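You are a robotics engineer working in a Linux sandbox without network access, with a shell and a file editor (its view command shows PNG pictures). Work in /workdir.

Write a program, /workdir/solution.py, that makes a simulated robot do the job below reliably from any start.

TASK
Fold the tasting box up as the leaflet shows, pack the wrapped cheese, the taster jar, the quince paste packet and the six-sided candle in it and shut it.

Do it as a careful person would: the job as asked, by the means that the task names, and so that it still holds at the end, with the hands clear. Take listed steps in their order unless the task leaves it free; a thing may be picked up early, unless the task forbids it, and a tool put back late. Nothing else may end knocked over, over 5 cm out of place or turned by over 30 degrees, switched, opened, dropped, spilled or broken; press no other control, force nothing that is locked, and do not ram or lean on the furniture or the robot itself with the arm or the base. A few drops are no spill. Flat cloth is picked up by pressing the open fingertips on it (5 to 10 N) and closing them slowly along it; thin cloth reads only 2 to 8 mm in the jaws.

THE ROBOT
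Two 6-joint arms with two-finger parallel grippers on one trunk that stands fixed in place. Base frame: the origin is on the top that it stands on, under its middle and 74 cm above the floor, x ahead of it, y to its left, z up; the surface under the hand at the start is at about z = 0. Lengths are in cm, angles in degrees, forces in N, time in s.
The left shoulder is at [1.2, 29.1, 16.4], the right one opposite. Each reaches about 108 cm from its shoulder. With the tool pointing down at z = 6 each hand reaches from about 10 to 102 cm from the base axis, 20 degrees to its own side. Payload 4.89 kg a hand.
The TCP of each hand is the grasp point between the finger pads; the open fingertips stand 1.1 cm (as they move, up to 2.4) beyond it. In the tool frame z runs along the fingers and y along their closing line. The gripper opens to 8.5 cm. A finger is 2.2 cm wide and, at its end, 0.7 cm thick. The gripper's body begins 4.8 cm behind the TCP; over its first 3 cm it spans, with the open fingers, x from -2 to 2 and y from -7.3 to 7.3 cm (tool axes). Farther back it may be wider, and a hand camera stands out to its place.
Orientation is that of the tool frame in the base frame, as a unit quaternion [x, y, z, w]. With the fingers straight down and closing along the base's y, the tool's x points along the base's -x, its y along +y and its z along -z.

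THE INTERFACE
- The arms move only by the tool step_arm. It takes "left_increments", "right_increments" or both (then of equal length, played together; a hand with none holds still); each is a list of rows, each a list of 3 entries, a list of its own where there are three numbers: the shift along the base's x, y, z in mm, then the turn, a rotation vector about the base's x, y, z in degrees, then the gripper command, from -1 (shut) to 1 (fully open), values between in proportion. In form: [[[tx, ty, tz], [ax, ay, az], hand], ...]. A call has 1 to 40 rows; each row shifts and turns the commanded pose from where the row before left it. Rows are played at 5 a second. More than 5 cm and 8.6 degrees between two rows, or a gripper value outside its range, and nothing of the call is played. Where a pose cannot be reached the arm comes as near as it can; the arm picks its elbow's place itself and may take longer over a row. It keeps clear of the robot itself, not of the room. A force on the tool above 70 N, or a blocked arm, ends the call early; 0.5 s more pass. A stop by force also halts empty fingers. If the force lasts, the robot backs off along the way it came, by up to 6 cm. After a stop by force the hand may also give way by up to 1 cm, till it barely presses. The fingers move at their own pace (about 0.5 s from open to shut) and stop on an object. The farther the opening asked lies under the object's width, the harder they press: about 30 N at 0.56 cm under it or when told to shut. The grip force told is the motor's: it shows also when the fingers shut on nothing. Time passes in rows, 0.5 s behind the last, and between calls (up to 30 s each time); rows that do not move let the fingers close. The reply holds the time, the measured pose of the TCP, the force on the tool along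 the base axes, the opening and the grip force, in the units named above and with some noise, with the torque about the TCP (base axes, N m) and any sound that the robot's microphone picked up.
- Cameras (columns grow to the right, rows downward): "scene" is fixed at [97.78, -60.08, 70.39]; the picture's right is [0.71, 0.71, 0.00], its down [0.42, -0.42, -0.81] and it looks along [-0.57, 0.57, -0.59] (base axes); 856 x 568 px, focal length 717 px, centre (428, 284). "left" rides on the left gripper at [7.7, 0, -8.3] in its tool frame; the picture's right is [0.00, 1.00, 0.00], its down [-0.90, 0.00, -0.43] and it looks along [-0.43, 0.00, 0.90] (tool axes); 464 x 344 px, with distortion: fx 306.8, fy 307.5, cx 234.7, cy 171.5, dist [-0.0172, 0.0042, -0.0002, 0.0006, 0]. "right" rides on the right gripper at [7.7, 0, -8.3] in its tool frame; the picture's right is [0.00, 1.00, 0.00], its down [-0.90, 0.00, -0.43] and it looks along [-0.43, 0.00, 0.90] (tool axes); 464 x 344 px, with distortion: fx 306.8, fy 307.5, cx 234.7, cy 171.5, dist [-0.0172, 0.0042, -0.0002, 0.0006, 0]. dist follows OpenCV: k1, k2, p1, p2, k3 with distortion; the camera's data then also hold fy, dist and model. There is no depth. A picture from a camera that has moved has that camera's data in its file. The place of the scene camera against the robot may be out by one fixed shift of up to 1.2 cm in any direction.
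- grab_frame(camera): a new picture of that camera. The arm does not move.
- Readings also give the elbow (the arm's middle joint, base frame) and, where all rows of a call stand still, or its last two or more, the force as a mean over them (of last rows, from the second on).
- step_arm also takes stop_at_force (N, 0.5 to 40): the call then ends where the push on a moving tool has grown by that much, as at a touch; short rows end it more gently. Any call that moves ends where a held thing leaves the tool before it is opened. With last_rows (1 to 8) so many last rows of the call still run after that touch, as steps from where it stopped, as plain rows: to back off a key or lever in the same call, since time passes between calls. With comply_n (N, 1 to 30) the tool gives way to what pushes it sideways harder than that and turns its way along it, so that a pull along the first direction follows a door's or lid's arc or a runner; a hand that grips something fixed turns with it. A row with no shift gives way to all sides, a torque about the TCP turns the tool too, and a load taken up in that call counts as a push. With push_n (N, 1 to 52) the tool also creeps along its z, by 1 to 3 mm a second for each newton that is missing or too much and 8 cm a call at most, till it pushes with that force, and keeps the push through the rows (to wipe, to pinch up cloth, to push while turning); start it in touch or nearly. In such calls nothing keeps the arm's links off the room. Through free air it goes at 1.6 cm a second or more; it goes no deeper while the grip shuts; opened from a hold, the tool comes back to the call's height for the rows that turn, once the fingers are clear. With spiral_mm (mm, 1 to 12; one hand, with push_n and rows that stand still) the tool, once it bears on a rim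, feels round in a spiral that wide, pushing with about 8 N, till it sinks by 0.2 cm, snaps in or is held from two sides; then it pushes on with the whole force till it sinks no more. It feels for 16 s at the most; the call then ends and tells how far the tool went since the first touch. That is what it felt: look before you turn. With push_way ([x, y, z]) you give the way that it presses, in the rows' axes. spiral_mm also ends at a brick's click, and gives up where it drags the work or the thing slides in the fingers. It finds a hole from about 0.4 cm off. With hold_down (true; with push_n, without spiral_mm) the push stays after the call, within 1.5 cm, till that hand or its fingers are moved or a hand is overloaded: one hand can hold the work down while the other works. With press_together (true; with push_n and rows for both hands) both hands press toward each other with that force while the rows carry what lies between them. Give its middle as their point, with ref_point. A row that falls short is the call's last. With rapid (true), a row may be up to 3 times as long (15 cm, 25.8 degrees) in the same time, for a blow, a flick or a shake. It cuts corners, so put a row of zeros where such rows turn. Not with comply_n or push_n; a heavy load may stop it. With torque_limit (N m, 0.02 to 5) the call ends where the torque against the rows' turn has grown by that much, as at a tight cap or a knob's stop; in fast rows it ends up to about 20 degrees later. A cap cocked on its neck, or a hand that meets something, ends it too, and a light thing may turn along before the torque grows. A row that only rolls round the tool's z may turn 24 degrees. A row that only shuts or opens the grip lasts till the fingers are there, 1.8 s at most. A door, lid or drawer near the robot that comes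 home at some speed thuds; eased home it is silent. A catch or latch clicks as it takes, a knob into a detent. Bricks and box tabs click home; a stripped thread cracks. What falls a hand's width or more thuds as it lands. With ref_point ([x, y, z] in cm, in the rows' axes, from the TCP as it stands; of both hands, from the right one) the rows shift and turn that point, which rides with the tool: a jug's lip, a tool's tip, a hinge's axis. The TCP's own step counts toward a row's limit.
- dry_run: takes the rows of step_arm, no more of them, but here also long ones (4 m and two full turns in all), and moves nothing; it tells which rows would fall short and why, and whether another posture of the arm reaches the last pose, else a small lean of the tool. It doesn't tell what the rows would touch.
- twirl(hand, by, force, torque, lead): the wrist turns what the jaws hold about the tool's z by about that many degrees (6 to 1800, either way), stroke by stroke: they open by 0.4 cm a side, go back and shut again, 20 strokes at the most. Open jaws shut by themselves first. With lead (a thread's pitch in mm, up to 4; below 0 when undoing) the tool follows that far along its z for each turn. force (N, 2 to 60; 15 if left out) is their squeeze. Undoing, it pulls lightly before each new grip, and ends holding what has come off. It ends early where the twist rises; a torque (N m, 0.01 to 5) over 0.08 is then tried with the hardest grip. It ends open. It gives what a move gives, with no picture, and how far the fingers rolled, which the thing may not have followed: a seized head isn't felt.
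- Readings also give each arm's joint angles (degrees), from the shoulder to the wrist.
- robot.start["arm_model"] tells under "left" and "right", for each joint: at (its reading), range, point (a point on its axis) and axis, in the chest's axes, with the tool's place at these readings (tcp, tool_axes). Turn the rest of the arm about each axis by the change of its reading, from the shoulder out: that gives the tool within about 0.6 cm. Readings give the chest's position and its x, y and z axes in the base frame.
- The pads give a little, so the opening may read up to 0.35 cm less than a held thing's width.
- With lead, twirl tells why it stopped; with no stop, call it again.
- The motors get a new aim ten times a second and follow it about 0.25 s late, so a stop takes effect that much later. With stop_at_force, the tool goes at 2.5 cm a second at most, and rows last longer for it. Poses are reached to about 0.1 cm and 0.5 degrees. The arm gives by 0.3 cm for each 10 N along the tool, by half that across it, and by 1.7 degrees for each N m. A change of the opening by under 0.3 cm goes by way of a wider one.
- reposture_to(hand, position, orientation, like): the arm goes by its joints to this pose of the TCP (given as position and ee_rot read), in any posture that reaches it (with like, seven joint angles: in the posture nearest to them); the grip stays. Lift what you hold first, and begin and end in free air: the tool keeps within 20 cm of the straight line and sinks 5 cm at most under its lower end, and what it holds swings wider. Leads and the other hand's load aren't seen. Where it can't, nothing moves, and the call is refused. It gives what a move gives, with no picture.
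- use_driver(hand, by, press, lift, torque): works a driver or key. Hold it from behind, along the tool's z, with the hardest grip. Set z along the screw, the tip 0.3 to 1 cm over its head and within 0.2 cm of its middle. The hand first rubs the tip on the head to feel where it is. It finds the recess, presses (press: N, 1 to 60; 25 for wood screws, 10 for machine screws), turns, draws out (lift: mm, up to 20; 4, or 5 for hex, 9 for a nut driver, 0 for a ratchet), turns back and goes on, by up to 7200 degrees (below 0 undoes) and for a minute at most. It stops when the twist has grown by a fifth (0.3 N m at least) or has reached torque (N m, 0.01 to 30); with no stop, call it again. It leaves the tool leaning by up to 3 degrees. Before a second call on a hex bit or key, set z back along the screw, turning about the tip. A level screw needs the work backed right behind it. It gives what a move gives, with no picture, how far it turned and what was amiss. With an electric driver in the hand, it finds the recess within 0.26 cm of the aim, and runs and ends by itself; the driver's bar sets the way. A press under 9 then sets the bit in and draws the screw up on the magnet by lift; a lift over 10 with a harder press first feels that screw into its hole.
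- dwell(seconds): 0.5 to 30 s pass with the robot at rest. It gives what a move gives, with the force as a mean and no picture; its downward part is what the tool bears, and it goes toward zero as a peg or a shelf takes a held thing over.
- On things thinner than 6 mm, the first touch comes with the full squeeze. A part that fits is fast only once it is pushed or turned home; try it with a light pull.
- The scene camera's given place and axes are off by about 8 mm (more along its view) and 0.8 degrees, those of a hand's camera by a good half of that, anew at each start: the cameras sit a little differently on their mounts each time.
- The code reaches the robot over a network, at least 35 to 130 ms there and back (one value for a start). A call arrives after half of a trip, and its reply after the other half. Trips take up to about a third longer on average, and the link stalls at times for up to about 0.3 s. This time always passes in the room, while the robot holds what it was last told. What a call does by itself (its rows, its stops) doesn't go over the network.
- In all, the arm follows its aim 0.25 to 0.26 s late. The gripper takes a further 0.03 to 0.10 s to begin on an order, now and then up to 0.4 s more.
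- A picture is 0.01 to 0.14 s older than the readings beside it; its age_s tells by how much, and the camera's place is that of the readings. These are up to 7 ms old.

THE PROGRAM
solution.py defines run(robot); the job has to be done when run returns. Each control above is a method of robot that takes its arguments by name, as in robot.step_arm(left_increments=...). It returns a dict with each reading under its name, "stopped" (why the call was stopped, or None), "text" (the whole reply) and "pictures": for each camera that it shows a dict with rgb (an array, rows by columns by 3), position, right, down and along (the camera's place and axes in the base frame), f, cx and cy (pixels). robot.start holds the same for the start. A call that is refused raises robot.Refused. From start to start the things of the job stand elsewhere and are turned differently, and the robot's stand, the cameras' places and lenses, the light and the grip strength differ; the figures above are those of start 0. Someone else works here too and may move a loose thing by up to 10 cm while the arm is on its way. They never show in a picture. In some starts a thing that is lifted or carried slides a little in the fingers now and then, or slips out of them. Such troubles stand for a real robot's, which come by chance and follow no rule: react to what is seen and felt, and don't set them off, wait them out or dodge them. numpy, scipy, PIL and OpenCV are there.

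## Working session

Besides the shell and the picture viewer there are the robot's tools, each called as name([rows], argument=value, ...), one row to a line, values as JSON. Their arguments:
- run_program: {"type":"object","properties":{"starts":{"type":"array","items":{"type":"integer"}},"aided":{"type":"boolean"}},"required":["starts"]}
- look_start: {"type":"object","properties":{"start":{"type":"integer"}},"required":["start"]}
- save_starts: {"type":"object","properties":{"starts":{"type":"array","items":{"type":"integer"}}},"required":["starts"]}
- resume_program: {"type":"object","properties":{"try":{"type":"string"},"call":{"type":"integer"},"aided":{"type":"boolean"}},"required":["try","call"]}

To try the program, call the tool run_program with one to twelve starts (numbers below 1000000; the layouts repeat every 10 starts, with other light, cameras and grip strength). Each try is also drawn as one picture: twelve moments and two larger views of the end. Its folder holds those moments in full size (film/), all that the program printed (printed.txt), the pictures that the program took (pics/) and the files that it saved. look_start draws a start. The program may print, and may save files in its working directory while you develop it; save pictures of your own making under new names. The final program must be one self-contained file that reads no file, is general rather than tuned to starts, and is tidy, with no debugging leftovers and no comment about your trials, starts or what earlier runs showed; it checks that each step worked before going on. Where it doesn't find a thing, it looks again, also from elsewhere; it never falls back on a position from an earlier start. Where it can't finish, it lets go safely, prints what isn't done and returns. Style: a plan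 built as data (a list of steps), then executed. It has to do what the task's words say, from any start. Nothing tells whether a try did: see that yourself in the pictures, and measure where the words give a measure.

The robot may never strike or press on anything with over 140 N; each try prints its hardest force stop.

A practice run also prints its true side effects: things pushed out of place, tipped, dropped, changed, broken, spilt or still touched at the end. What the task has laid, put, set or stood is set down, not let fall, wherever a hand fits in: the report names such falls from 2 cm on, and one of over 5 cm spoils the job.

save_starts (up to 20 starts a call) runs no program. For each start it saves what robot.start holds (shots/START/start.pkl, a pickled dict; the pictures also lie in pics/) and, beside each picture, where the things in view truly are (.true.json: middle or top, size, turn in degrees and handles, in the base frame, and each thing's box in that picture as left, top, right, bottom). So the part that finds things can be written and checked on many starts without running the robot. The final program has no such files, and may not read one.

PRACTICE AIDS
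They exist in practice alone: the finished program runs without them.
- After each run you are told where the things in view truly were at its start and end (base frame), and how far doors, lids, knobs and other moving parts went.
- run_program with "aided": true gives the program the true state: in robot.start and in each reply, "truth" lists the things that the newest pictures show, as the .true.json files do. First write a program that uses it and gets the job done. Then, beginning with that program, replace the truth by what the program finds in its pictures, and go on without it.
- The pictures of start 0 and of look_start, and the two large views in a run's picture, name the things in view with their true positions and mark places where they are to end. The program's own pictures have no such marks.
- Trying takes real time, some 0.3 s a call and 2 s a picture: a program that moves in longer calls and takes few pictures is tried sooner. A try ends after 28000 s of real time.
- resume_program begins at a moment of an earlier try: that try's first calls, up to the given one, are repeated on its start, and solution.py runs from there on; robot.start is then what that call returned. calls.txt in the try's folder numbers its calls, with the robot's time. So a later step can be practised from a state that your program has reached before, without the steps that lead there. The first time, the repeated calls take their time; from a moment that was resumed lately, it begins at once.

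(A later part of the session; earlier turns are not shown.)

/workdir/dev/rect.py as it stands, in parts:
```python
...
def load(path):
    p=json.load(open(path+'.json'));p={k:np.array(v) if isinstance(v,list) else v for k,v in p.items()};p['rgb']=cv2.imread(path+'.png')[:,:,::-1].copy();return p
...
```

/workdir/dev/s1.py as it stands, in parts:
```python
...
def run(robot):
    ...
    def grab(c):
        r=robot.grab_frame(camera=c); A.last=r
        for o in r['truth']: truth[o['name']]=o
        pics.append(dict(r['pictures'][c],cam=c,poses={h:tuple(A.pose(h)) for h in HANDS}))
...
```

run_program(starts=[0,1,2,3,4,5,6,7,8,9], aided=true)

```text
start 0: the program crashed; ended at 0 s after 1 calls; force stops 0; side effects: none; picture: runs/035_start0/film.png
truly, at the start (base frame, cm): tasting box middle [50.6, -12.3, 0.2], turned -15.0 degrees; wrapped cheese middle [29.0, -40.2, 1.4], turned 36.0 degrees; tasting box inside top [50.6, -12.2, 0.3], turned -15.0 degrees; taster jar middle [40.3, -36.4, 1.6], turned -117.0 degrees; quince paste packet middle [24.7, -26.8, 1.2], turned -24.0 degrees; six-sided candle middle [31.4, 38.2, 1.3], turned 139.0 degrees; tasting box right lid wing middle [67.3, 8.5, 0.2], turned to 0.0 degrees (shut 90.0, open 0.0); tasting box lid middle [56.8, 11.0, 0.2], turned to 0.0 degrees (shut 90.0, open 0.0); tasting box right back ear middle [65.2, -3.5, 0.2], turned to 0.0 degrees (shut 90.0, open 0.0); tasting box back wall middle [53.8, -0.4, 0.2], turned to -0.0 degrees (shut 90.0, open 0.0); tasting box inner wall middle [45.9, -30.0, 0.2], turned to -0.0 degrees (shut 90.0, open 0.0); tasting box lid flap middle [59.8, 21.9, 0.2], turned to 0.0 degrees (shut 90.0, open 0.0); tasting box wall top middle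 [46.6, -27.1, 0.2], turned to -0.0 degrees (shut 90.0, open 0.0); tasting box right front ear middle [58.8, -27.2, 0.2], turned to -0.0 degrees (shut 90.0, open 0.0); tasting box left lid wing middle [46.5, 14.1, 0.2], turned to 0.0 degrees (shut 90.0, open 0.0); tasting box front wall middle [47.4, -24.2, 0.2], turned to -0.0 degrees (shut 90.0, open 0.0)
truly, at the end (base frame, cm): tasting box middle [50.6, -12.3, 0.2], turned -15.0 degrees; wrapped cheese middle [29.0, -40.2, 1.4], turned 36.0 degrees; tasting box inside top [50.6, -12.2, 0.3], turned -15.0 degrees; taster jar middle [40.3, -36.4, 1.6], turned -117.0 degrees; quince paste packet middle [24.7, -26.8, 1.2], turned -24.0 degrees; six-sided candle middle [31.4, 38.2, 1.3], turned 139.0 degrees; tasting box right lid wing middle [67.3, 8.5, 0.2], turned to 0.0 degrees (shut 90.0, open 0.0); tasting box lid middle [56.8, 11.0, 0.2], turned to 0.0 degrees (shut 90.0, open 0.0); tasting box right back ear middle [65.2, -3.5, 0.2], turned to 0.0 degrees (shut 90.0, open 0.0); tasting box back wall middle [53.8, -0.4, 0.2], turned to -0.0 degrees (shut 90.0, open 0.0); tasting box inner wall middle [45.9, -30.0, 0.2], turned to -0.0 degrees (shut 90.0, open 0.0); tasting box lid flap middle [59.8, 21.9, 0.2], turned to 0.0 degrees (shut 90.0, open 0.0); tasting box wall top middle [46.6, -27.1, 0.2], turned to -0.0 degrees (shut 90.0, open 0.0); tasting box right front ear middle [58.8, -27.2, 0.2], turned to -0.0 degrees (shut 90.0, open 0.0); tasting box left lid wing middle [46.5, 14.1, 0.2], turned to 0.0 degrees (shut 90.0, open 0.0); tasting box front wall middle [47.4, -24.2, 0.2], turned to -0.0 degrees (shut 90.0, open 0.0)
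truly, parts that move: tasting box right lid wing turns from 90 (shut) to 0 (open) degrees: 0 at the start, 0 to 0 on the way, 0 at the end; tasting box lid turns from 90 (shut) to 0 (open) degrees: 0 at the start, 0 to 0 on the way, 0 at the end; tasting box right back ear turns from 90 (shut) to 0 (open) degrees: 0 at the start, 0 to 0 on the way, 0 at the end; tasting box back wall turns from 90 (shut) to 0 (open) degrees: -0 at the start, -0 to -0 on the way, -0 at the end; tasting box inner wall turns from 90 (shut) to 0 (open) degrees: -0 at the start, -0 to -0 on the way, -0 at the end; tasting box lid flap turns from 90 (shut) to 0 (open) degrees: 0 at the start, 0 to 0 on the way, 0 at the end; tasting box wall top turns from 90 (shut) to 0 (open) degrees: -0 at the start, -0 to -0 on the way, -0 at the end; tasting box right front ear turns from 90 (shut) to 0 (open) degrees: -0 at the start, -0 to -0 on the way, -0 at the end
Traceback (most recent call last):
  File "solution.py", line 281, in run
    grab('scene')
    ~~~~^^^^^^^^^
  File "solution.py", line 271, in grab
    pics.append(dict(r['pictures'][c],cam=c,poses={h:tuple(A.pose(h)) for h in HANDS}))
                                                           ~~~~~~^^^
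  File "solution.py", line 194, in pose
    R = Rotation.from_quat(self.last[hand + '_ee_rot']).as_matrix()
                           ~~~~~~~~~^^^^^^^^^^^^^^^^^^
KeyError: 'left_ee_rot'

start 1: the program crashed; ended at 0 s after 1 calls; force stops 0; side effects: none; picture: runs/035_start1/film.png
truly, at the start (base frame, cm): tasting box middle [52.5, -8.8, 0.2], turned 4.0 degrees; wrapped cheese middle [42.9, -44.1, 1.4], turned -136.0 degrees; tasting box inside top [52.5, -8.7, 0.3], turned 4.0 degrees; taster jar middle [34.4, -40.1, 1.6], turned -14.0 degrees; quince paste packet middle [45.2, -35.8, 1.2], turned 4.0 degrees; six-sided candle middle [39.9, 36.2, 1.3], turned 111.0 degrees; tasting box back wall middle [51.6, 3.5, 0.2], turned to -0.0 degrees (shut 90.0, open 0.0); tasting box left back ear middle [39.8, 2.5, 0.2], turned to 0.0 degrees (shut 90.0, open 0.0); tasting box left side middle [40.7, -9.7, 0.2], turned to 0.0 degrees (shut 90.0, open 0.0); tasting box right back ear middle [63.4, 4.2, 0.2], turned to 0.0 degrees (shut 90.0, open 0.0); tasting box lid middle [50.8, 15.2, 0.2], turned to 0.0 degrees (shut 90.0, open 0.0); tasting box right side middle [64.3, -8.0, 0.2], turned to -0.0 degrees (shut 90.0, open 0.0); tasting box left lid wing middle [40.0, 14.8, 0.2], turned to 0.0 degrees (shut 90.0, open 0.0); tasting box front wall middle [53.4, -21.1, 0.2], turned to -0.0 degrees (shut 90.0, open 0.0); tasting box left front ear middle [41.6, -21.9, 0.2], turned to -0.0 degrees (shut 90.0, open 0.0); tasting box wall top middle [53.6, -24.1, 0.2], turned to -0.0 degrees (shut 90.0, open 0.0)
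truly, at the end (base frame, cm): tasting box middle [52.5, -8.8, 0.2], turned 4.0 degrees; wrapped cheese middle [42.9, -44.1, 1.4], turned -136.0 degrees; tasting box inside top [52.5, -8.7, 0.3], turned 4.0 degrees; taster jar middle [34.4, -40.1, 1.6], turned -14.0 degrees; quince paste packet middle [45.2, -35.8, 1.2], turned 4.0 degrees; six-sided candle middle [39.9, 36.2, 1.3], turned 111.0 degrees; tasting box back wall middle [51.6, 3.5, 0.2], turned to -0.0 degrees (shut 90.0, open 0.0); tasting box left back ear middle [39.8, 2.5, 0.2], turned to 0.0 degrees (shut 90.0, open 0.0); tasting box left side middle [40.7, -9.7, 0.2], turned to 0.0 degrees (shut 90.0, open 0.0); tasting box right back ear middle [63.4, 4.2, 0.2], turned to 0.0 degrees (shut 90.0, open 0.0); tasting box lid middle [50.8, 15.2, 0.2], turned to 0.0 degrees (shut 90.0, open 0.0); tasting box right side middle [64.3, -8.0, 0.2], turned to -0.0 degrees (shut 90.0, open 0.0); tasting box left lid wing middle [40.0, 14.8, 0.2], turned to 0.0 degrees (shut 90.0, open 0.0); tasting box front wall middle [53.4, -21.1, 0.2], turned to -0.0 degrees (shut 90.0, open 0.0); tasting box left front ear middle [41.6, -21.9, 0.2], turned to -0.0 degrees (shut 90.0, open 0.0); tasting box wall top middle [53.6, -24.1, 0.2], turned to -0.0 degrees (shut 90.0, open 0.0)
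truly, parts that move: tasting box back wall turns from 90 (shut) to 0 (open) degrees: -0 at the start, -0 to -0 on the way, -0 at the end; tasting box left back ear turns from 90 (shut) to 0 (open) degrees: 0 at the start, 0 to 0 on the way, 0 at the end; tasting box left side turns from 90 (shut) to 0 (open) degrees: 0 at the start, 0 to 0 on the way, 0 at the end; tasting box right back ear turns from 90 (shut) to 0 (open) degrees: 0 at the start, 0 to 0 on the way, 0 at the end; tasting box lid turns from 90 (shut) to 0 (open) degrees: 0 at the start, 0 to 0 on the way, 0 at the end; tasting box right side turns from 90 (shut) to 0 (open) degrees: -0 at the start, -0 to -0 on the way, -0 at the end; tasting box left lid wing turns from 90 (shut) to 0 (open) degrees: 0 at the start, 0 to 0 on the way, 0 at the end; tasting box front wall turns from 90 (shut) to 0 (open) degrees: -0 at the start, -0 to -0 on the way, -0 at the end
Traceback (most recent call last):
  File "solution.py", line 281, in run
    grab('scene')
    ~~~~^^^^^^^^^
  File "solution.py", line 271, in grab
    pics.append(dict(r['pictures'][c],cam=c,poses={h:tuple(A.pose(h)) for h in HANDS}))
                                                           ~~~~~~^^^
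  File "solution.py", line 194, in pose
    R = Rotation.from_quat(self.last[hand + '_ee_rot']).as_matrix()
                           ~~~~~~~~~^^^^^^^^^^^^^^^^^^
KeyError: 'left_ee_rot'

start 2: the program crashed; ended at 0 s after 1 calls; force stops 0; side effects: none; picture: runs/035_start2/film.png
truly, at the start (base frame, cm): tasting box middle [27.6, 7.6, 0.2], turned 33.0 degrees; tasting box inside top [27.5, 7.7, 0.3], turned 33.0 degrees; taster jar middle [27.4, -25.4, 1.6], turned -93.0 degrees; six-sided candle middle [30.0, 39.7, 1.3], turned -102.0 degrees; tasting box right front ear middle [44.1, 3.8, 0.2], turned to -0.0 degrees (shut 90.0, open 0.0); tasting box right side middle [37.4, 14.1, 0.2], turned to 0.0 degrees (shut 90.0, open 0.0); tasting box inner wall middle [37.6, -7.7, 0.2], turned to -0.0 degrees (shut 90.0, open 0.0); tasting box wall top middle [36.0, -5.2, 0.2], turned to -0.0 degrees (shut 90.0, open 0.0); tasting box front wall middle [34.3, -2.7, 0.2], turned to -0.0 degrees (shut 90.0, open 0.0); tasting box right back ear middle [30.7, 24.3, 0.2], turned to 0.0 degrees (shut 90.0, open 0.0); tasting box left front ear middle [24.4, -9.1, 0.2], turned to -0.0 degrees (shut 90.0, open 0.0)
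truly, at the end (base frame, cm): tasting box middle [27.6, 7.6, 0.2], turned 33.0 degrees; tasting box inside top [27.5, 7.7, 0.3], turned 33.0 degrees; taster jar middle [27.4, -25.4, 1.6], turned -93.0 degrees; six-sided candle middle [30.0, 39.7, 1.3], turned -102.0 degrees; tasting box right front ear middle [44.1, 3.8, 0.2], turned to -0.0 degrees (shut 90.0, open 0.0); tasting box right side middle [37.4, 14.1, 0.2], turned to 0.0 degrees (shut 90.0, open 0.0); tasting box inner wall middle [37.6, -7.7, 0.2], turned to -0.0 degrees (shut 90.0, open 0.0); tasting box wall top middle [36.0, -5.2, 0.2], turned to -0.0 degrees (shut 90.0, open 0.0); tasting box front wall middle [34.3, -2.7, 0.2], turned to -0.0 degrees (shut 90.0, open 0.0); tasting box right back ear middle [30.7, 24.3, 0.2], turned to 0.0 degrees (shut 90.0, open 0.0); tasting box left front ear middle [24.4, -9.1, 0.2], turned to -0.0 degrees (shut 90.0, open 0.0)
truly, parts that move: tasting box right front ear turns from 90 (shut) to 0 (open) degrees: -0 at the start, -0 to -0 on the way, -0 at the end; tasting box right side turns from 90 (shut) to 0 (open) degrees: 0 at the start, 0 to 0 on the way, 0 at the end; tasting box inner wall turns from 90 (shut) to 0 (open) degrees: -0 at the start, -0 to -0 on the way, -0 at the end; tasting box wall top turns from 90 (shut) to 0 (open) degrees: -0 at the start, -0 to -0 on the way, -0 at the end; tasting box front wall turns from 90 (shut) to 0 (open) degrees: -0 at the start, -0 to -0 on the way, -0 at the end; tasting box right back ear turns from 90 (shut) to 0 (open) degrees: 0 at the start, 0 to 0 on the way, 0 at the end; tasting box left front ear turns from 90 (shut) to 0 (open) degrees: -0 at the start, -0 to -0 on the way, -0 at the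 end
Traceback (most recent call last):
  File "solution.py", line 281, in run
    grab('scene')
    ~~~~^^^^^^^^^
  File "solution.py", line 271, in grab
    pics.append(dict(r['pictures'][c],cam=c,poses={h:tuple(A.pose(h)) for h in HANDS}))
                                                           ~~~~~~^^^
  File "solution.py", line 194, in pose
    R = Rotation.from_quat(self.last[hand + '_ee_rot']).as_matrix()
                           ~~~~~~~~~^^^^^^^^^^^^^^^^^^
KeyError: 'left_ee_rot'

start 3: the program crashed; ended at 0 s after 1 calls; force stops 0; side effects: none; picture: runs/035_start3/film.png
truly, at the start (base frame, cm): tasting box middle [18.3, 2.4, 0.2], turned -25.0 degrees; tasting box inside top [18.4, 2.5, 0.3], turned -25.0 degrees; quince paste packet middle [2.9, -24.8, 1.2], turned 141.0 degrees; six-sided candle middle [20.2, 42.8, 1.3], turned 27.0 degrees; tasting box right lid wing middle [38.5, 19.9, 0.2], turned to 0.0 degrees (shut 90.0, open 0.0); tasting box right back ear middle [34.2, 8.4, 0.2], turned to 0.0 degrees (shut 90.0, open 0.0); tasting box lid middle [28.6, 24.2, 0.2], turned to -0.0 degrees (shut 90.0, open 0.0); tasting box right side middle [29.0, -2.7, 0.2], turned to 0.0 degrees (shut 90.0, open 0.0)
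truly, at the end (base frame, cm): tasting box middle [18.3, 2.4, 0.2], turned -25.0 degrees; tasting box inside top [18.4, 2.5, 0.3], turned -25.0 degrees; quince paste packet middle [2.9, -24.8, 1.2], turned 141.0 degrees; six-sided candle middle [20.2, 42.8, 1.3], turned 27.0 degrees; tasting box right lid wing middle [38.5, 19.9, 0.2], turned to 0.0 degrees (shut 90.0, open 0.0); tasting box right back ear middle [34.2, 8.4, 0.2], turned to 0.0 degrees (shut 90.0, open 0.0); tasting box lid middle [28.6, 24.2, 0.2], turned to -0.0 degrees (shut 90.0, open 0.0); tasting box right side middle [29.0, -2.7, 0.2], turned to 0.0 degrees (shut 90.0, open 0.0)
truly, parts that move: tasting box right lid wing turns from 90 (shut) to 0 (open) degrees: 0 at the start, 0 to 0 on the way, 0 at the end; tasting box right back ear turns from 90 (shut) to 0 (open) degrees: 0 at the start, 0 to 0 on the way, 0 at the end; tasting box lid turns from 90 (shut) to 0 (open) degrees: -0 at the start, -0 to -0 on the way, -0 at the end; tasting box right side turns from 90 (shut) to 0 (open) degrees: 0 at the start, 0 to 0 on the way, 0 at the end
Traceback (most recent call last):
  File "solution.py", line 281, in run
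    grab('scene')
    ~~~~^^^^^^^^^
  File "solution.py", line 271, in grab
    pics.append(dict(r['pictures'][c],cam=c,poses={h:tuple(A.pose(h)) for h in HANDS}))
                                                           ~~~~~~^^^
  File "solution.py", line 194, in pose
    R = Rotation.from_quat(self.last[hand + '_ee_rot']).as_matrix()
                           ~~~~~~~~~^^^^^^^^^^^^^^^^^^
KeyError: 'left_ee_rot'

start 4: the program crashed; ended at 0 s after 1 calls; force stops 0; side effects: none; picture: runs/035_start4/film.png
truly, at the start (base frame, cm): tasting box middle [21.7, 0.8, 0.2], turned 25.0 degrees; wrapped cheese middle [28.5, -25.4, 1.4], turned -63.0 degrees; tasting box inside top [21.6, 1.0, 0.3], turned 25.0 degrees; taster jar middle [16.9, -22.3, 1.6], turned -96.0 degrees; six-sided candle middle [29.9, 50.5, 1.3], turned 105.0 degrees; tasting box right front ear middle [37.6, -5.2, 0.2], turned to -0.0 degrees (shut 90.0, open 0.0); tasting box right side middle [32.3, 5.9, 0.2], turned to 0.0 degrees (shut 90.0, open 0.0); tasting box right back ear middle [27.1, 17.0, 0.2], turned to 0.0 degrees (shut 90.0, open 0.0)
truly, at the end (base frame, cm): tasting box middle [21.7, 0.8, 0.2], turned 25.0 degrees; wrapped cheese middle [28.5, -25.4, 1.4], turned -63.0 degrees; tasting box inside top [21.6, 1.0, 0.3], turned 25.0 degrees; taster jar middle [16.9, -22.3, 1.6], turned -96.0 degrees; six-sided candle middle [29.9, 50.5, 1.3], turned 105.0 degrees; tasting box right front ear middle [37.6, -5.2, 0.2], turned to -0.0 degrees (shut 90.0, open 0.0); tasting box right side middle [32.3, 5.9, 0.2], turned to 0.0 degrees (shut 90.0, open 0.0); tasting box right back ear middle [27.1, 17.0, 0.2], turned to 0.0 degrees (shut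 90.0, open 0.0)
truly, parts that move: tasting box right front ear turns from 90 (shut) to 0 (open) degrees: -0 at the start, -0 to -0 on the way, -0 at the end; tasting box right side turns from 90 (shut) to 0 (open) degrees: 0 at the start, 0 to 0 on the way, 0 at the end; tasting box right back ear turns from 90 (shut) to 0 (open) degrees: 0 at the start, 0 to 0 on the way, 0 at the end
Traceback (most recent call last):
  File "solution.py", line 281, in run
    grab('scene')
    ~~~~^^^^^^^^^
  File "solution.py", line 271, in grab
    pics.append(dict(r['pictures'][c],cam=c,poses={h:tuple(A.pose(h)) for h in HANDS}))
                                                           ~~~~~~^^^
  File "solution.py", line 194, in pose
    R = Rotation.from_quat(self.last[hand + '_ee_rot']).as_matrix()
                           ~~~~~~~~~^^^^^^^^^^^^^^^^^^
KeyError: 'left_ee_rot'

start 5: the program crashed; ended at 0 s after 1 calls; force stops 0; side effects: none; picture: runs/035_start5/film.png
truly, at the start (base frame, cm): tasting box middle [48.5, -5.1, 0.2], turned 3.0 degrees; wrapped cheese middle [56.2, -30.7, 1.4], turned 122.0 degrees; tasting box inside top [48.5, -4.9, 0.3], turned 3.0 degrees; taster jar middle [33.1, -33.2, 1.6], turned -99.0 degrees; quince paste packet middle [25.3, -18.0, 1.2], turned -149.0 degrees; six-sided candle middle [61.3, 30.1, 1.3], turned 149.0 degrees; tasting box right front ear middle [61.0, -16.6, 0.2], turned to -0.0 degrees (shut 90.0, open 0.0); tasting box inner wall middle [49.6, -23.3, 0.2], turned to -0.0 degrees (shut 90.0, open 0.0); tasting box wall top middle [49.4, -20.4, 0.2], turned to -0.0 degrees (shut 90.0, open 0.0); tasting box front wall middle [49.2, -17.4, 0.2], turned to -0.0 degrees (shut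 90.0, open 0.0); tasting box right lid wing middle [57.8, 20.0, 0.2], turned to 0.0 degrees (shut 90.0, open 0.0); tasting box lid middle [47.1, 19.0, 0.2], turned to 0.0 degrees (shut 90.0, open 0.0); tasting box right back ear middle [59.6, 7.8, 0.2], turned to 0.0 degrees (shut 90.0, open 0.0); tasting box back wall middle [47.8, 7.2, 0.2], turned to -0.0 degrees (shut 90.0, open 0.0); tasting box right side middle [60.3, -4.4, 0.2], turned to 0.0 degrees (shut 90.0, open 0.0); tasting box lid flap middle [46.4, 30.3, 0.2], turned to 0.0 degrees (shut 90.0, open 0.0)
truly, at the end (base frame, cm): tasting box middle [48.5, -5.1, 0.2], turned 3.0 degrees; wrapped cheese middle [56.2, -30.7, 1.4], turned 122.0 degrees; tasting box inside top [48.5, -4.9, 0.3], turned 3.0 degrees; taster jar middle [33.1, -33.2, 1.6], turned -99.0 degrees; quince paste packet middle [25.3, -18.0, 1.2], turned -149.0 degrees; six-sided candle middle [61.3, 30.1, 1.3], turned 149.0 degrees; tasting box right front ear middle [61.0, -16.6, 0.2], turned to -0.0 degrees (shut 90.0, open 0.0); tasting box inner wall middle [49.6, -23.3, 0.2], turned to -0.0 degrees (shut 90.0, open 0.0); tasting box wall top middle [49.4, -20.4, 0.2], turned to -0.0 degrees (shut 90.0, open 0.0); tasting box front wall middle [49.2, -17.4, 0.2], turned to -0.0 degrees (shut 90.0, open 0.0); tasting box right lid wing middle [57.8, 20.0, 0.2], turned to 0.0 degrees (shut 90.0, open 0.0); tasting box lid middle [47.1, 19.0, 0.2], turned to 0.0 degrees (shut 90.0, open 0.0); tasting box right back ear middle [59.6, 7.8, 0.2], turned to 0.0 degrees (shut 90.0, open 0.0); tasting box back wall middle [47.8, 7.2, 0.2], turned to -0.0 degrees (shut 90.0, open 0.0); tasting box right side middle [60.3, -4.4, 0.2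], turned to 0.0 degrees (shut 90.0, open 0.0); tasting box lid flap middle [46.4, 30.3, 0.2], turned to 0.0 degrees (shut 90.0, open 0.0)
truly, parts that move: tasting box right front ear turns from 90 (shut) to 0 (open) degrees: -0 at the start, -0 to -0 on the way, -0 at the end; tasting box inner wall turns from 90 (shut) to 0 (open) degrees: -0 at the start, -0 to -0 on the way, -0 at the end; tasting box wall top turns from 90 (shut) to 0 (open) degrees: -0 at the start, -0 to -0 on the way, -0 at the end; tasting box front wall turns from 90 (shut) to 0 (open) degrees: -0 at the start, -0 to -0 on the way, -0 at the end; tasting box right lid wing turns from 90 (shut) to 0 (open) degrees: 0 at the start, 0 to 0 on the way, 0 at the end; tasting box lid turns from 90 (shut) to 0 (open) degrees: 0 at the start, 0 to 0 on the way, 0 at the end; tasting box right back ear turns from 90 (shut) to 0 (open) degrees: 0 at the start, 0 to 0 on the way, 0 at the end; tasting box back wall turns from 90 (shut) to 0 (open) degrees: -0 at the start, -0 to -0 on the way, -0 at the end
Traceback (most recent call last):
  File "solution.py", line 281, in run
    grab('scene')
    ~~~~^^^^^^^^^
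  File "solution.py", line 271, in grab
    pics.append(dict(r['pictures'][c],cam=c,poses={h:tuple(A.pose(h)) for h in HANDS}))
                                                           ~~~~~~^^^
  File "solution.py", line 194, in pose
    R = Rotation.from_quat(self.last[hand + '_ee_rot']).as_matrix()
                           ~~~~~~~~~^^^^^^^^^^^^^^^^^^
KeyError: 'left_ee_rot'

start 6: the program crashed; ended at 0 s after 1 calls; force stops 0; side effects: none; picture: runs/035_start6/film.png
truly, at the start (base frame, cm): tasting box middle [24.5, 4.2, 0.2], turned 14.0 degrees; wrapped cheese middle [32.5, -22.5, 1.4], turned 180.0 degrees; taster jar middle [32.4, -33.4, 1.6], turned -11.0 degrees; quince paste packet middle [16.8, -25.2, 1.2], turned 166.0 degrees; six-sided candle middle [31.4, 57.7, 1.3], turned -137.0 degrees; tasting box right side middle [35.9, 7.0, 0.2], turned to 0.0 degrees (shut 90.0, open 0.0); tasting box right back ear middle [33.0, 18.9, 0.2], turned to 0.0 degrees (shut 90.0, open 0.0)
truly, at the end (base frame, cm): tasting box middle [24.5, 4.2, 0.2], turned 14.0 degrees; wrapped cheese middle [32.5, -22.5, 1.4], turned 180.0 degrees; taster jar middle [32.4, -33.4, 1.6], turned -11.0 degrees; quince paste packet middle [16.8, -25.2, 1.2], turned 166.0 degrees; six-sided candle middle [31.4, 57.7, 1.3], turned -137.0 degrees; tasting box right side middle [35.9, 7.0, 0.2], turned to 0.0 degrees (shut 90.0, open 0.0); tasting box right back ear middle [33.0, 18.9, 0.2], turned to 0.0 degrees (shut 90.0, open 0.0)
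truly, parts that move: tasting box right side turns from 90 (shut) to 0 (open) degrees: 0 at the start, 0 to 0 on the way, 0 at the end; tasting box right back ear turns from 90 (shut) to 0 (open) degrees: 0 at the start, 0 to 0 on the way, 0 at the end
Traceback (most recent call last):
  File "solution.py", line 281, in run
    grab('scene')
    ~~~~^^^^^^^^^
  File "solution.py", line 271, in grab
    pics.append(dict(r['pictures'][c],cam=c,poses={h:tuple(A.pose(h)) for h in HANDS}))
                                                           ~~~~~~^^^
  File "solution.py", line 194, in pose
    R = Rotation.from_quat(self.last[hand + '_ee_rot']).as_matrix()
                           ~~~~~~~~~^^^^^^^^^^^^^^^^^^
KeyError: 'left_ee_rot'

start 7: the program crashed; ended at 0 s after 1 calls; force stops 0; side effects: none; picture: runs/035_start7/film.png
truly, at the start (base frame, cm): tasting box middle [21.0, 2.1, 0.2], turned -20.0 degrees; tasting box inside top [21.1, 2.2, 0.3], turned -20.0 degrees; taster jar middle [3.9, -17.0, 1.6], turned 63.0 degrees; quince paste packet middle [27.2, -20.8, 1.2], turned 144.0 degrees; six-sided candle middle [30.4, 44.6, 1.3], turned 129.0 degrees; tasting box right lid wing middle [39.4, 21.5, 0.2], turned to 0.0 degrees (shut 90.0, open 0.0); tasting box right back ear middle [36.3, 9.6, 0.2], turned to 0.0 degrees (shut 90.0, open 0.0); tasting box lid middle [29.2, 24.8, 0.2], turned to 0.0 degrees (shut 90.0, open 0.0); tasting box lid flap middle [33.0, 35.5, 0.2], turned to 0.0 degrees (shut 90.0, open 0.0); tasting box back wall middle [25.2, 13.7, 0.2], turned to -0.0 degrees (shut 90.0, open 0.0); tasting box right side middle [32.1, -1.9, 0.2], turned to 0.0 degrees (shut 90.0, open 0.0); tasting box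 left lid wing middle [19.1, 28.8, 0.2], turned to 0.0 degrees (shut 90.0, open 0.0)
truly, at the end (base frame, cm): tasting box middle [21.0, 2.1, 0.2], turned -20.0 degrees; tasting box inside top [21.1, 2.2, 0.3], turned -20.0 degrees; taster jar middle [3.9, -17.0, 1.6], turned 63.0 degrees; quince paste packet middle [27.2, -20.8, 1.2], turned 144.0 degrees; six-sided candle middle [30.4, 44.6, 1.3], turned 129.0 degrees; tasting box right lid wing middle [39.4, 21.5, 0.2], turned to 0.0 degrees (shut 90.0, open 0.0); tasting box right back ear middle [36.3, 9.6, 0.2], turned to 0.0 degrees (shut 90.0, open 0.0); tasting box lid middle [29.2, 24.8, 0.2], turned to 0.0 degrees (shut 90.0, open 0.0); tasting box lid flap middle [33.0, 35.5, 0.2], turned to 0.0 degrees (shut 90.0, open 0.0); tasting box back wall middle [25.2, 13.7, 0.2], turned to -0.0 degrees (shut 90.0, open 0.0); tasting box right side middle [32.1, -1.9, 0.2], turned to 0.0 degrees (shut 90.0, open 0.0); tasting box left lid wing middle [19.1, 28.8, 0.2], turned to 0.0 degrees (shut 90.0, open 0.0)
truly, parts that move: tasting box right lid wing turns from 90 (shut) to 0 (open) degrees: 0 at the start, 0 to 0 on the way, 0 at the end; tasting box right back ear turns from 90 (shut) to 0 (open) degrees: 0 at the start, 0 to 0 on the way, 0 at the end; tasting box lid turns from 90 (shut) to 0 (open) degrees: 0 at the start, 0 to 0 on the way, 0 at the end; tasting box lid flap turns from 90 (shut) to 0 (open) degrees: 0 at the start, 0 to 0 on the way, 0 at the end; tasting box back wall turns from 90 (shut) to 0 (open) degrees: -0 at the start, -0 to -0 on the way, -0 at the end; tasting box right side turns from 90 (shut) to 0 (open) degrees: 0 at the start, 0 to 0 on the way, 0 at the end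; tasting box left lid wing turns from 90 (shut) to 0 (open) degrees: 0 at the start, 0 to 0 on the way, 0 at the end
Traceback (most recent call last):
  File "solution.py", line 281, in run
    grab('scene')
    ~~~~^^^^^^^^^
  File "solution.py", line 271, in grab
    pics.append(dict(r['pictures'][c],cam=c,poses={h:tuple(A.pose(h)) for h in HANDS}))
                                                           ~~~~~~^^^
  File "solution.py", line 194, in pose
    R = Rotation.from_quat(self.last[hand + '_ee_rot']).as_matrix()
                           ~~~~~~~~~^^^^^^^^^^^^^^^^^^
KeyError: 'left_ee_rot'

start 8: the program crashed; ended at 0 s after 1 calls; force stops 0; side effects: none; picture: runs/035_start8/film.png
truly, at the start (base frame, cm): tasting box middle [11.6, 24.3, 0.2], turned -179.0 degrees; wrapped cheese middle [0.9, 61.5, 1.4], turned 66.0 degrees; tasting box inside top [11.6, 24.2, 0.3], turned -179.0 degrees; taster jar middle [32.3, 39.2, 1.6], turned -58.0 degrees; quince paste packet middle [20.7, 59.7, 1.2], turned 12.0 degrees; six-sided candle middle [2.9, -24.9, 1.3], turned 41.0 degrees; leaflet middle [39.9, 3.7, 13.3], turned -87.0 degrees; tasting box left back ear middle [23.6, 12.3, 0.2], turned to 0.0 degrees (shut 90.0, open 0.0); tasting box left lid wing middle [22.8, 0.1, 0.2], turned to 0.0 degrees (shut 90.0, open 0.0); tasting box left side middle [23.4, 24.6, 0.2], turned to 0.0 degrees (shut 90.0, open 0.0)
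truly, at the end (base frame, cm): tasting box middle [11.6, 24.3, 0.2], turned -179.0 degrees; wrapped cheese middle [0.9, 61.5, 1.4], turned 66.0 degrees; tasting box inside top [11.6, 24.2, 0.3], turned -179.0 degrees; taster jar middle [32.3, 39.2, 1.6], turned -58.0 degrees; quince paste packet middle [20.7, 59.7, 1.2], turned 12.0 degrees; six-sided candle middle [2.9, -24.9, 1.3], turned 41.0 degrees; leaflet middle [39.9, 3.7, 13.3], turned -87.0 degrees; tasting box left back ear middle [23.6, 12.3, 0.2], turned to 0.0 degrees (shut 90.0, open 0.0); tasting box left lid wing middle [22.8, 0.1, 0.2], turned to 0.0 degrees (shut 90.0, open 0.0); tasting box left side middle [23.4, 24.6, 0.2], turned to 0.0 degrees (shut 90.0, open 0.0)
truly, parts that move: tasting box left back ear turns from 90 (shut) to 0 (open) degrees: 0 at the start, 0 to 0 on the way, 0 at the end; tasting box left lid wing turns from 90 (shut) to 0 (open) degrees: 0 at the start, 0 to 0 on the way, 0 at the end; tasting box left side turns from 90 (shut) to 0 (open) degrees: 0 at the start, 0 to 0 on the way, 0 at the end
Traceback (most recent call last):
  File "solution.py", line 281, in run
    grab('scene')
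    ~~~~^^^^^^^^^
  File "solution.py", line 271, in grab
    pics.append(dict(r['pictures'][c],cam=c,poses={h:tuple(A.pose(h)) for h in HANDS}))
                                                           ~~~~~~^^^
  File "solution.py", line 194, in pose
    R = Rotation.from_quat(self.last[hand + '_ee_rot']).as_matrix()
                           ~~~~~~~~~^^^^^^^^^^^^^^^^^^
KeyError: 'left_ee_rot'

start 9: the program crashed; ended at 0 s after 1 calls; force stops 0; side effects: none; picture: runs/035_start9/film.png
truly, at the start (base frame, cm): tasting box middle [48.8, -20.9, 0.2], turned -8.0 degrees; wrapped cheese middle [61.1, -45.7, 1.4], turned 150.0 degrees; tasting box inside top [48.9, -20.7, 0.3], turned -8.0 degrees; taster jar middle [45.6, -47.3, 1.6], turned 123.0 degrees; quince paste packet middle [27.1, -37.2, 1.2], turned 101.0 degrees; six-sided candle middle [38.6, 24.0, 1.3], turned -139.0 degrees; tasting box back wall middle [50.5, -8.7, 0.2], turned to -0.0 degrees (shut 90.0, open 0.0); tasting box left back ear middle [38.8, -7.2, 0.2], turned to 0.0 degrees (shut 90.0, open 0.0); tasting box lid middle [52.1, 3.0, 0.2], turned to 0.0 degrees (shut 90.0, open 0.0); tasting box left lid wing middle [41.4, 4.8, 0.2], turned to 0.0 degrees (shut 90.0, open 0.0); tasting box left side middle [37.1, -19.3, 0.2], turned to 0.0 degrees (shut 90.0, open 0.0); tasting box right back ear middle [62.2, -10.3, 0.2], turned to 0.0 degrees (shut 90.0, open 0.0); tasting box right lid wing middle [62.8, 1.9, 0.2], turned to 0.0 degrees (shut 90.0, open 0.0); tasting box right side middle [60.5, -22.5, 0.2], turned to 0.0 degrees (shut 90.0, open 0.0); leaflet middle [17.9, 1.4, 13.3], turned 89.0 degrees; tasting box lid flap middle [53.6, 14.2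, 0.2], turned to 0.0 degrees (shut 90.0, open 0.0)
truly, at the end (base frame, cm): tasting box middle [48.8, -20.9, 0.2], turned -8.0 degrees; wrapped cheese middle [61.1, -45.7, 1.4], turned 150.0 degrees; tasting box inside top [48.9, -20.7, 0.3], turned -8.0 degrees; taster jar middle [45.6, -47.3, 1.6], turned 123.0 degrees; quince paste packet middle [27.1, -37.2, 1.2], turned 101.0 degrees; six-sided candle middle [38.6, 24.0, 1.3], turned -139.0 degrees; tasting box back wall middle [50.5, -8.7, 0.2], turned to -0.0 degrees (shut 90.0, open 0.0); tasting box left back ear middle [38.8, -7.2, 0.2], turned to 0.0 degrees (shut 90.0, open 0.0); tasting box lid middle [52.1, 3.0, 0.2], turned to 0.0 degrees (shut 90.0, open 0.0); tasting box left lid wing middle [41.4, 4.8, 0.2], turned to 0.0 degrees (shut 90.0, open 0.0); tasting box left side middle [37.1, -19.3, 0.2], turned to 0.0 degrees (shut 90.0, open 0.0); tasting box right back ear middle [62.2, -10.3, 0.2], turned to 0.0 degrees (shut 90.0, open 0.0); tasting box right lid wing middle [62.8, 1.9, 0.2], turned to 0.0 degrees (shut 90.0, open 0.0); tasting box right side middle [60.5, -22.5, 0.2], turned to 0.0 degrees (shut 90.0, open 0.0); leaflet middle [17.9, 1.4, 13.3], turned 89.0 degrees; tasting box lid flap middle [53.6, 14.2, 0.2], turned to 0.0 degrees (shut 90.0, open 0.0)
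truly, parts that move: tasting box back wall turns from 90 (shut) to 0 (open) degrees: -0 at the start, -0 to -0 on the way, -0 at the end; tasting box left back ear turns from 90 (shut) to 0 (open) degrees: 0 at the start, 0 to 0 on the way, 0 at the end; tasting box lid turns from 90 (shut) to 0 (open) degrees: 0 at the start, 0 to 0 on the way, 0 at the end; tasting box left lid wing turns from 90 (shut) to 0 (open) degrees: 0 at the start, 0 to 0 on the way, 0 at the end; tasting box left side turns from 90 (shut) to 0 (open) degrees: 0 at the start, 0 to 0 on the way, 0 at the end; tasting box right back ear turns from 90 (shut) to 0 (open) degrees: 0 at the start, 0 to 0 on the way, 0 at the end; tasting box right lid wing turns from 90 (shut) to 0 (open) degrees: 0 at the start, 0 to 0 on the way, 0 at the end; tasting box right side turns from 90 (shut) to 0 (open) degrees: 0 at the start, 0 to 0 on the way, 0 at the end
Traceback (most recent call last):
  File "solution.py", line 281, in run
    grab('scene')
    ~~~~^^^^^^^^^
  File "solution.py", line 271, in grab
    pics.append(dict(r['pictures'][c],cam=c,poses={h:tuple(A.pose(h)) for h in HANDS}))
                                                           ~~~~~~^^^
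  File "solution.py", line 194, in pose
    R = Rotation.from_quat(self.last[hand + '_ee_rot']).as_matrix()
                           ~~~~~~~~~^^^^^^^^^^^^^^^^^^
KeyError: 'left_ee_rot'
```

```bash
cd /workdir; ls runs | tail -10; ls runs/*start8/ | head -20
```

```text
035_start0
035_start1
035_start2
035_start3
035_start4
035_start5
035_start6
035_start7
035_start8
035_start9
calls.txt
film
film.png
pics
printed.txt
solution.py
```

```bash
cd /workdir
sed -i 's/r=robot.grab_frame(camera=c); A.last=r/r=robot.grab_frame(camera=c)/' dev/s1.py
cat > dev/mock0.py <<'EOF'
import sys,pickle,json,glob,numpy as np,runpy,os
from scipy.spatial.transform import Rotation as Rot
def truth(k):
    T={}
    for f in glob.glob(f'/workdir/shots/{k}/pics/*.true.json'):
        d=json.load(open(f))
        for o in (d if isinstance(d,list) else d['things']): T[o['name']]=o
    return list(T.values())
class Mock:
    class Refused(Exception): pass
    def __init__(s,k):
        s.start=pickle.load(open(f'/workdir/shots/{k}/start.pkl','rb')); s.start['truth']=s.T=truth(k); s.s={a:b for a,b in s.start.items() if a!='pictures'}
    def step_arm(s,**kw):
        s.s=dict(s.s); n=set()
        for h in ('left','right'):
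            rows=kw.get(h+'_increments')
            if rows is None: continue
            n.add(len(rows)); json.dumps(rows)
            for d,a,g in rows:
                assert np.linalg.norm(d)<=50 and np.linalg.norm(a)<=8.6 and -1<=g<=1,(d,a,g)
                s.s[h+'_position']=list(np.array(s.s[h+'_position'])+np.array(d)/10); s.s[h+'_ee_rot']=list((Rot.from_rotvec(a,degrees=True)*Rot.from_quat(s.s[h+'_ee_rot'])).as_quat()); s.s[h+'_grip_width']=4.25*(g+1)
        assert len(n)==1 and 1<=max(n)<=40; s.s['clock']+=.2*max(n)+.6
        return s.s
    def grab_frame(s,camera): return dict(pictures={camera:s.start['pictures'][camera]},truth=s.T,text='',stopped=None)
os.chdir('/tmp')
for k in map(int,sys.argv[1:]): runpy.run_path('/workdir/solution.py')['run'](Mock(k))
EOF
cat src/a_geometry.py src/b_motion.py dev/s1.py > solution.py; python3 dev/mock0.py 0 1 2 3 4 5 6 7 8 9
```

```text
71.39999999999999
70.6
75.00000000000001
76.6
77.39999999999999
71.2
74.40000000000002
76.6
77.0
75.79999999999998
```

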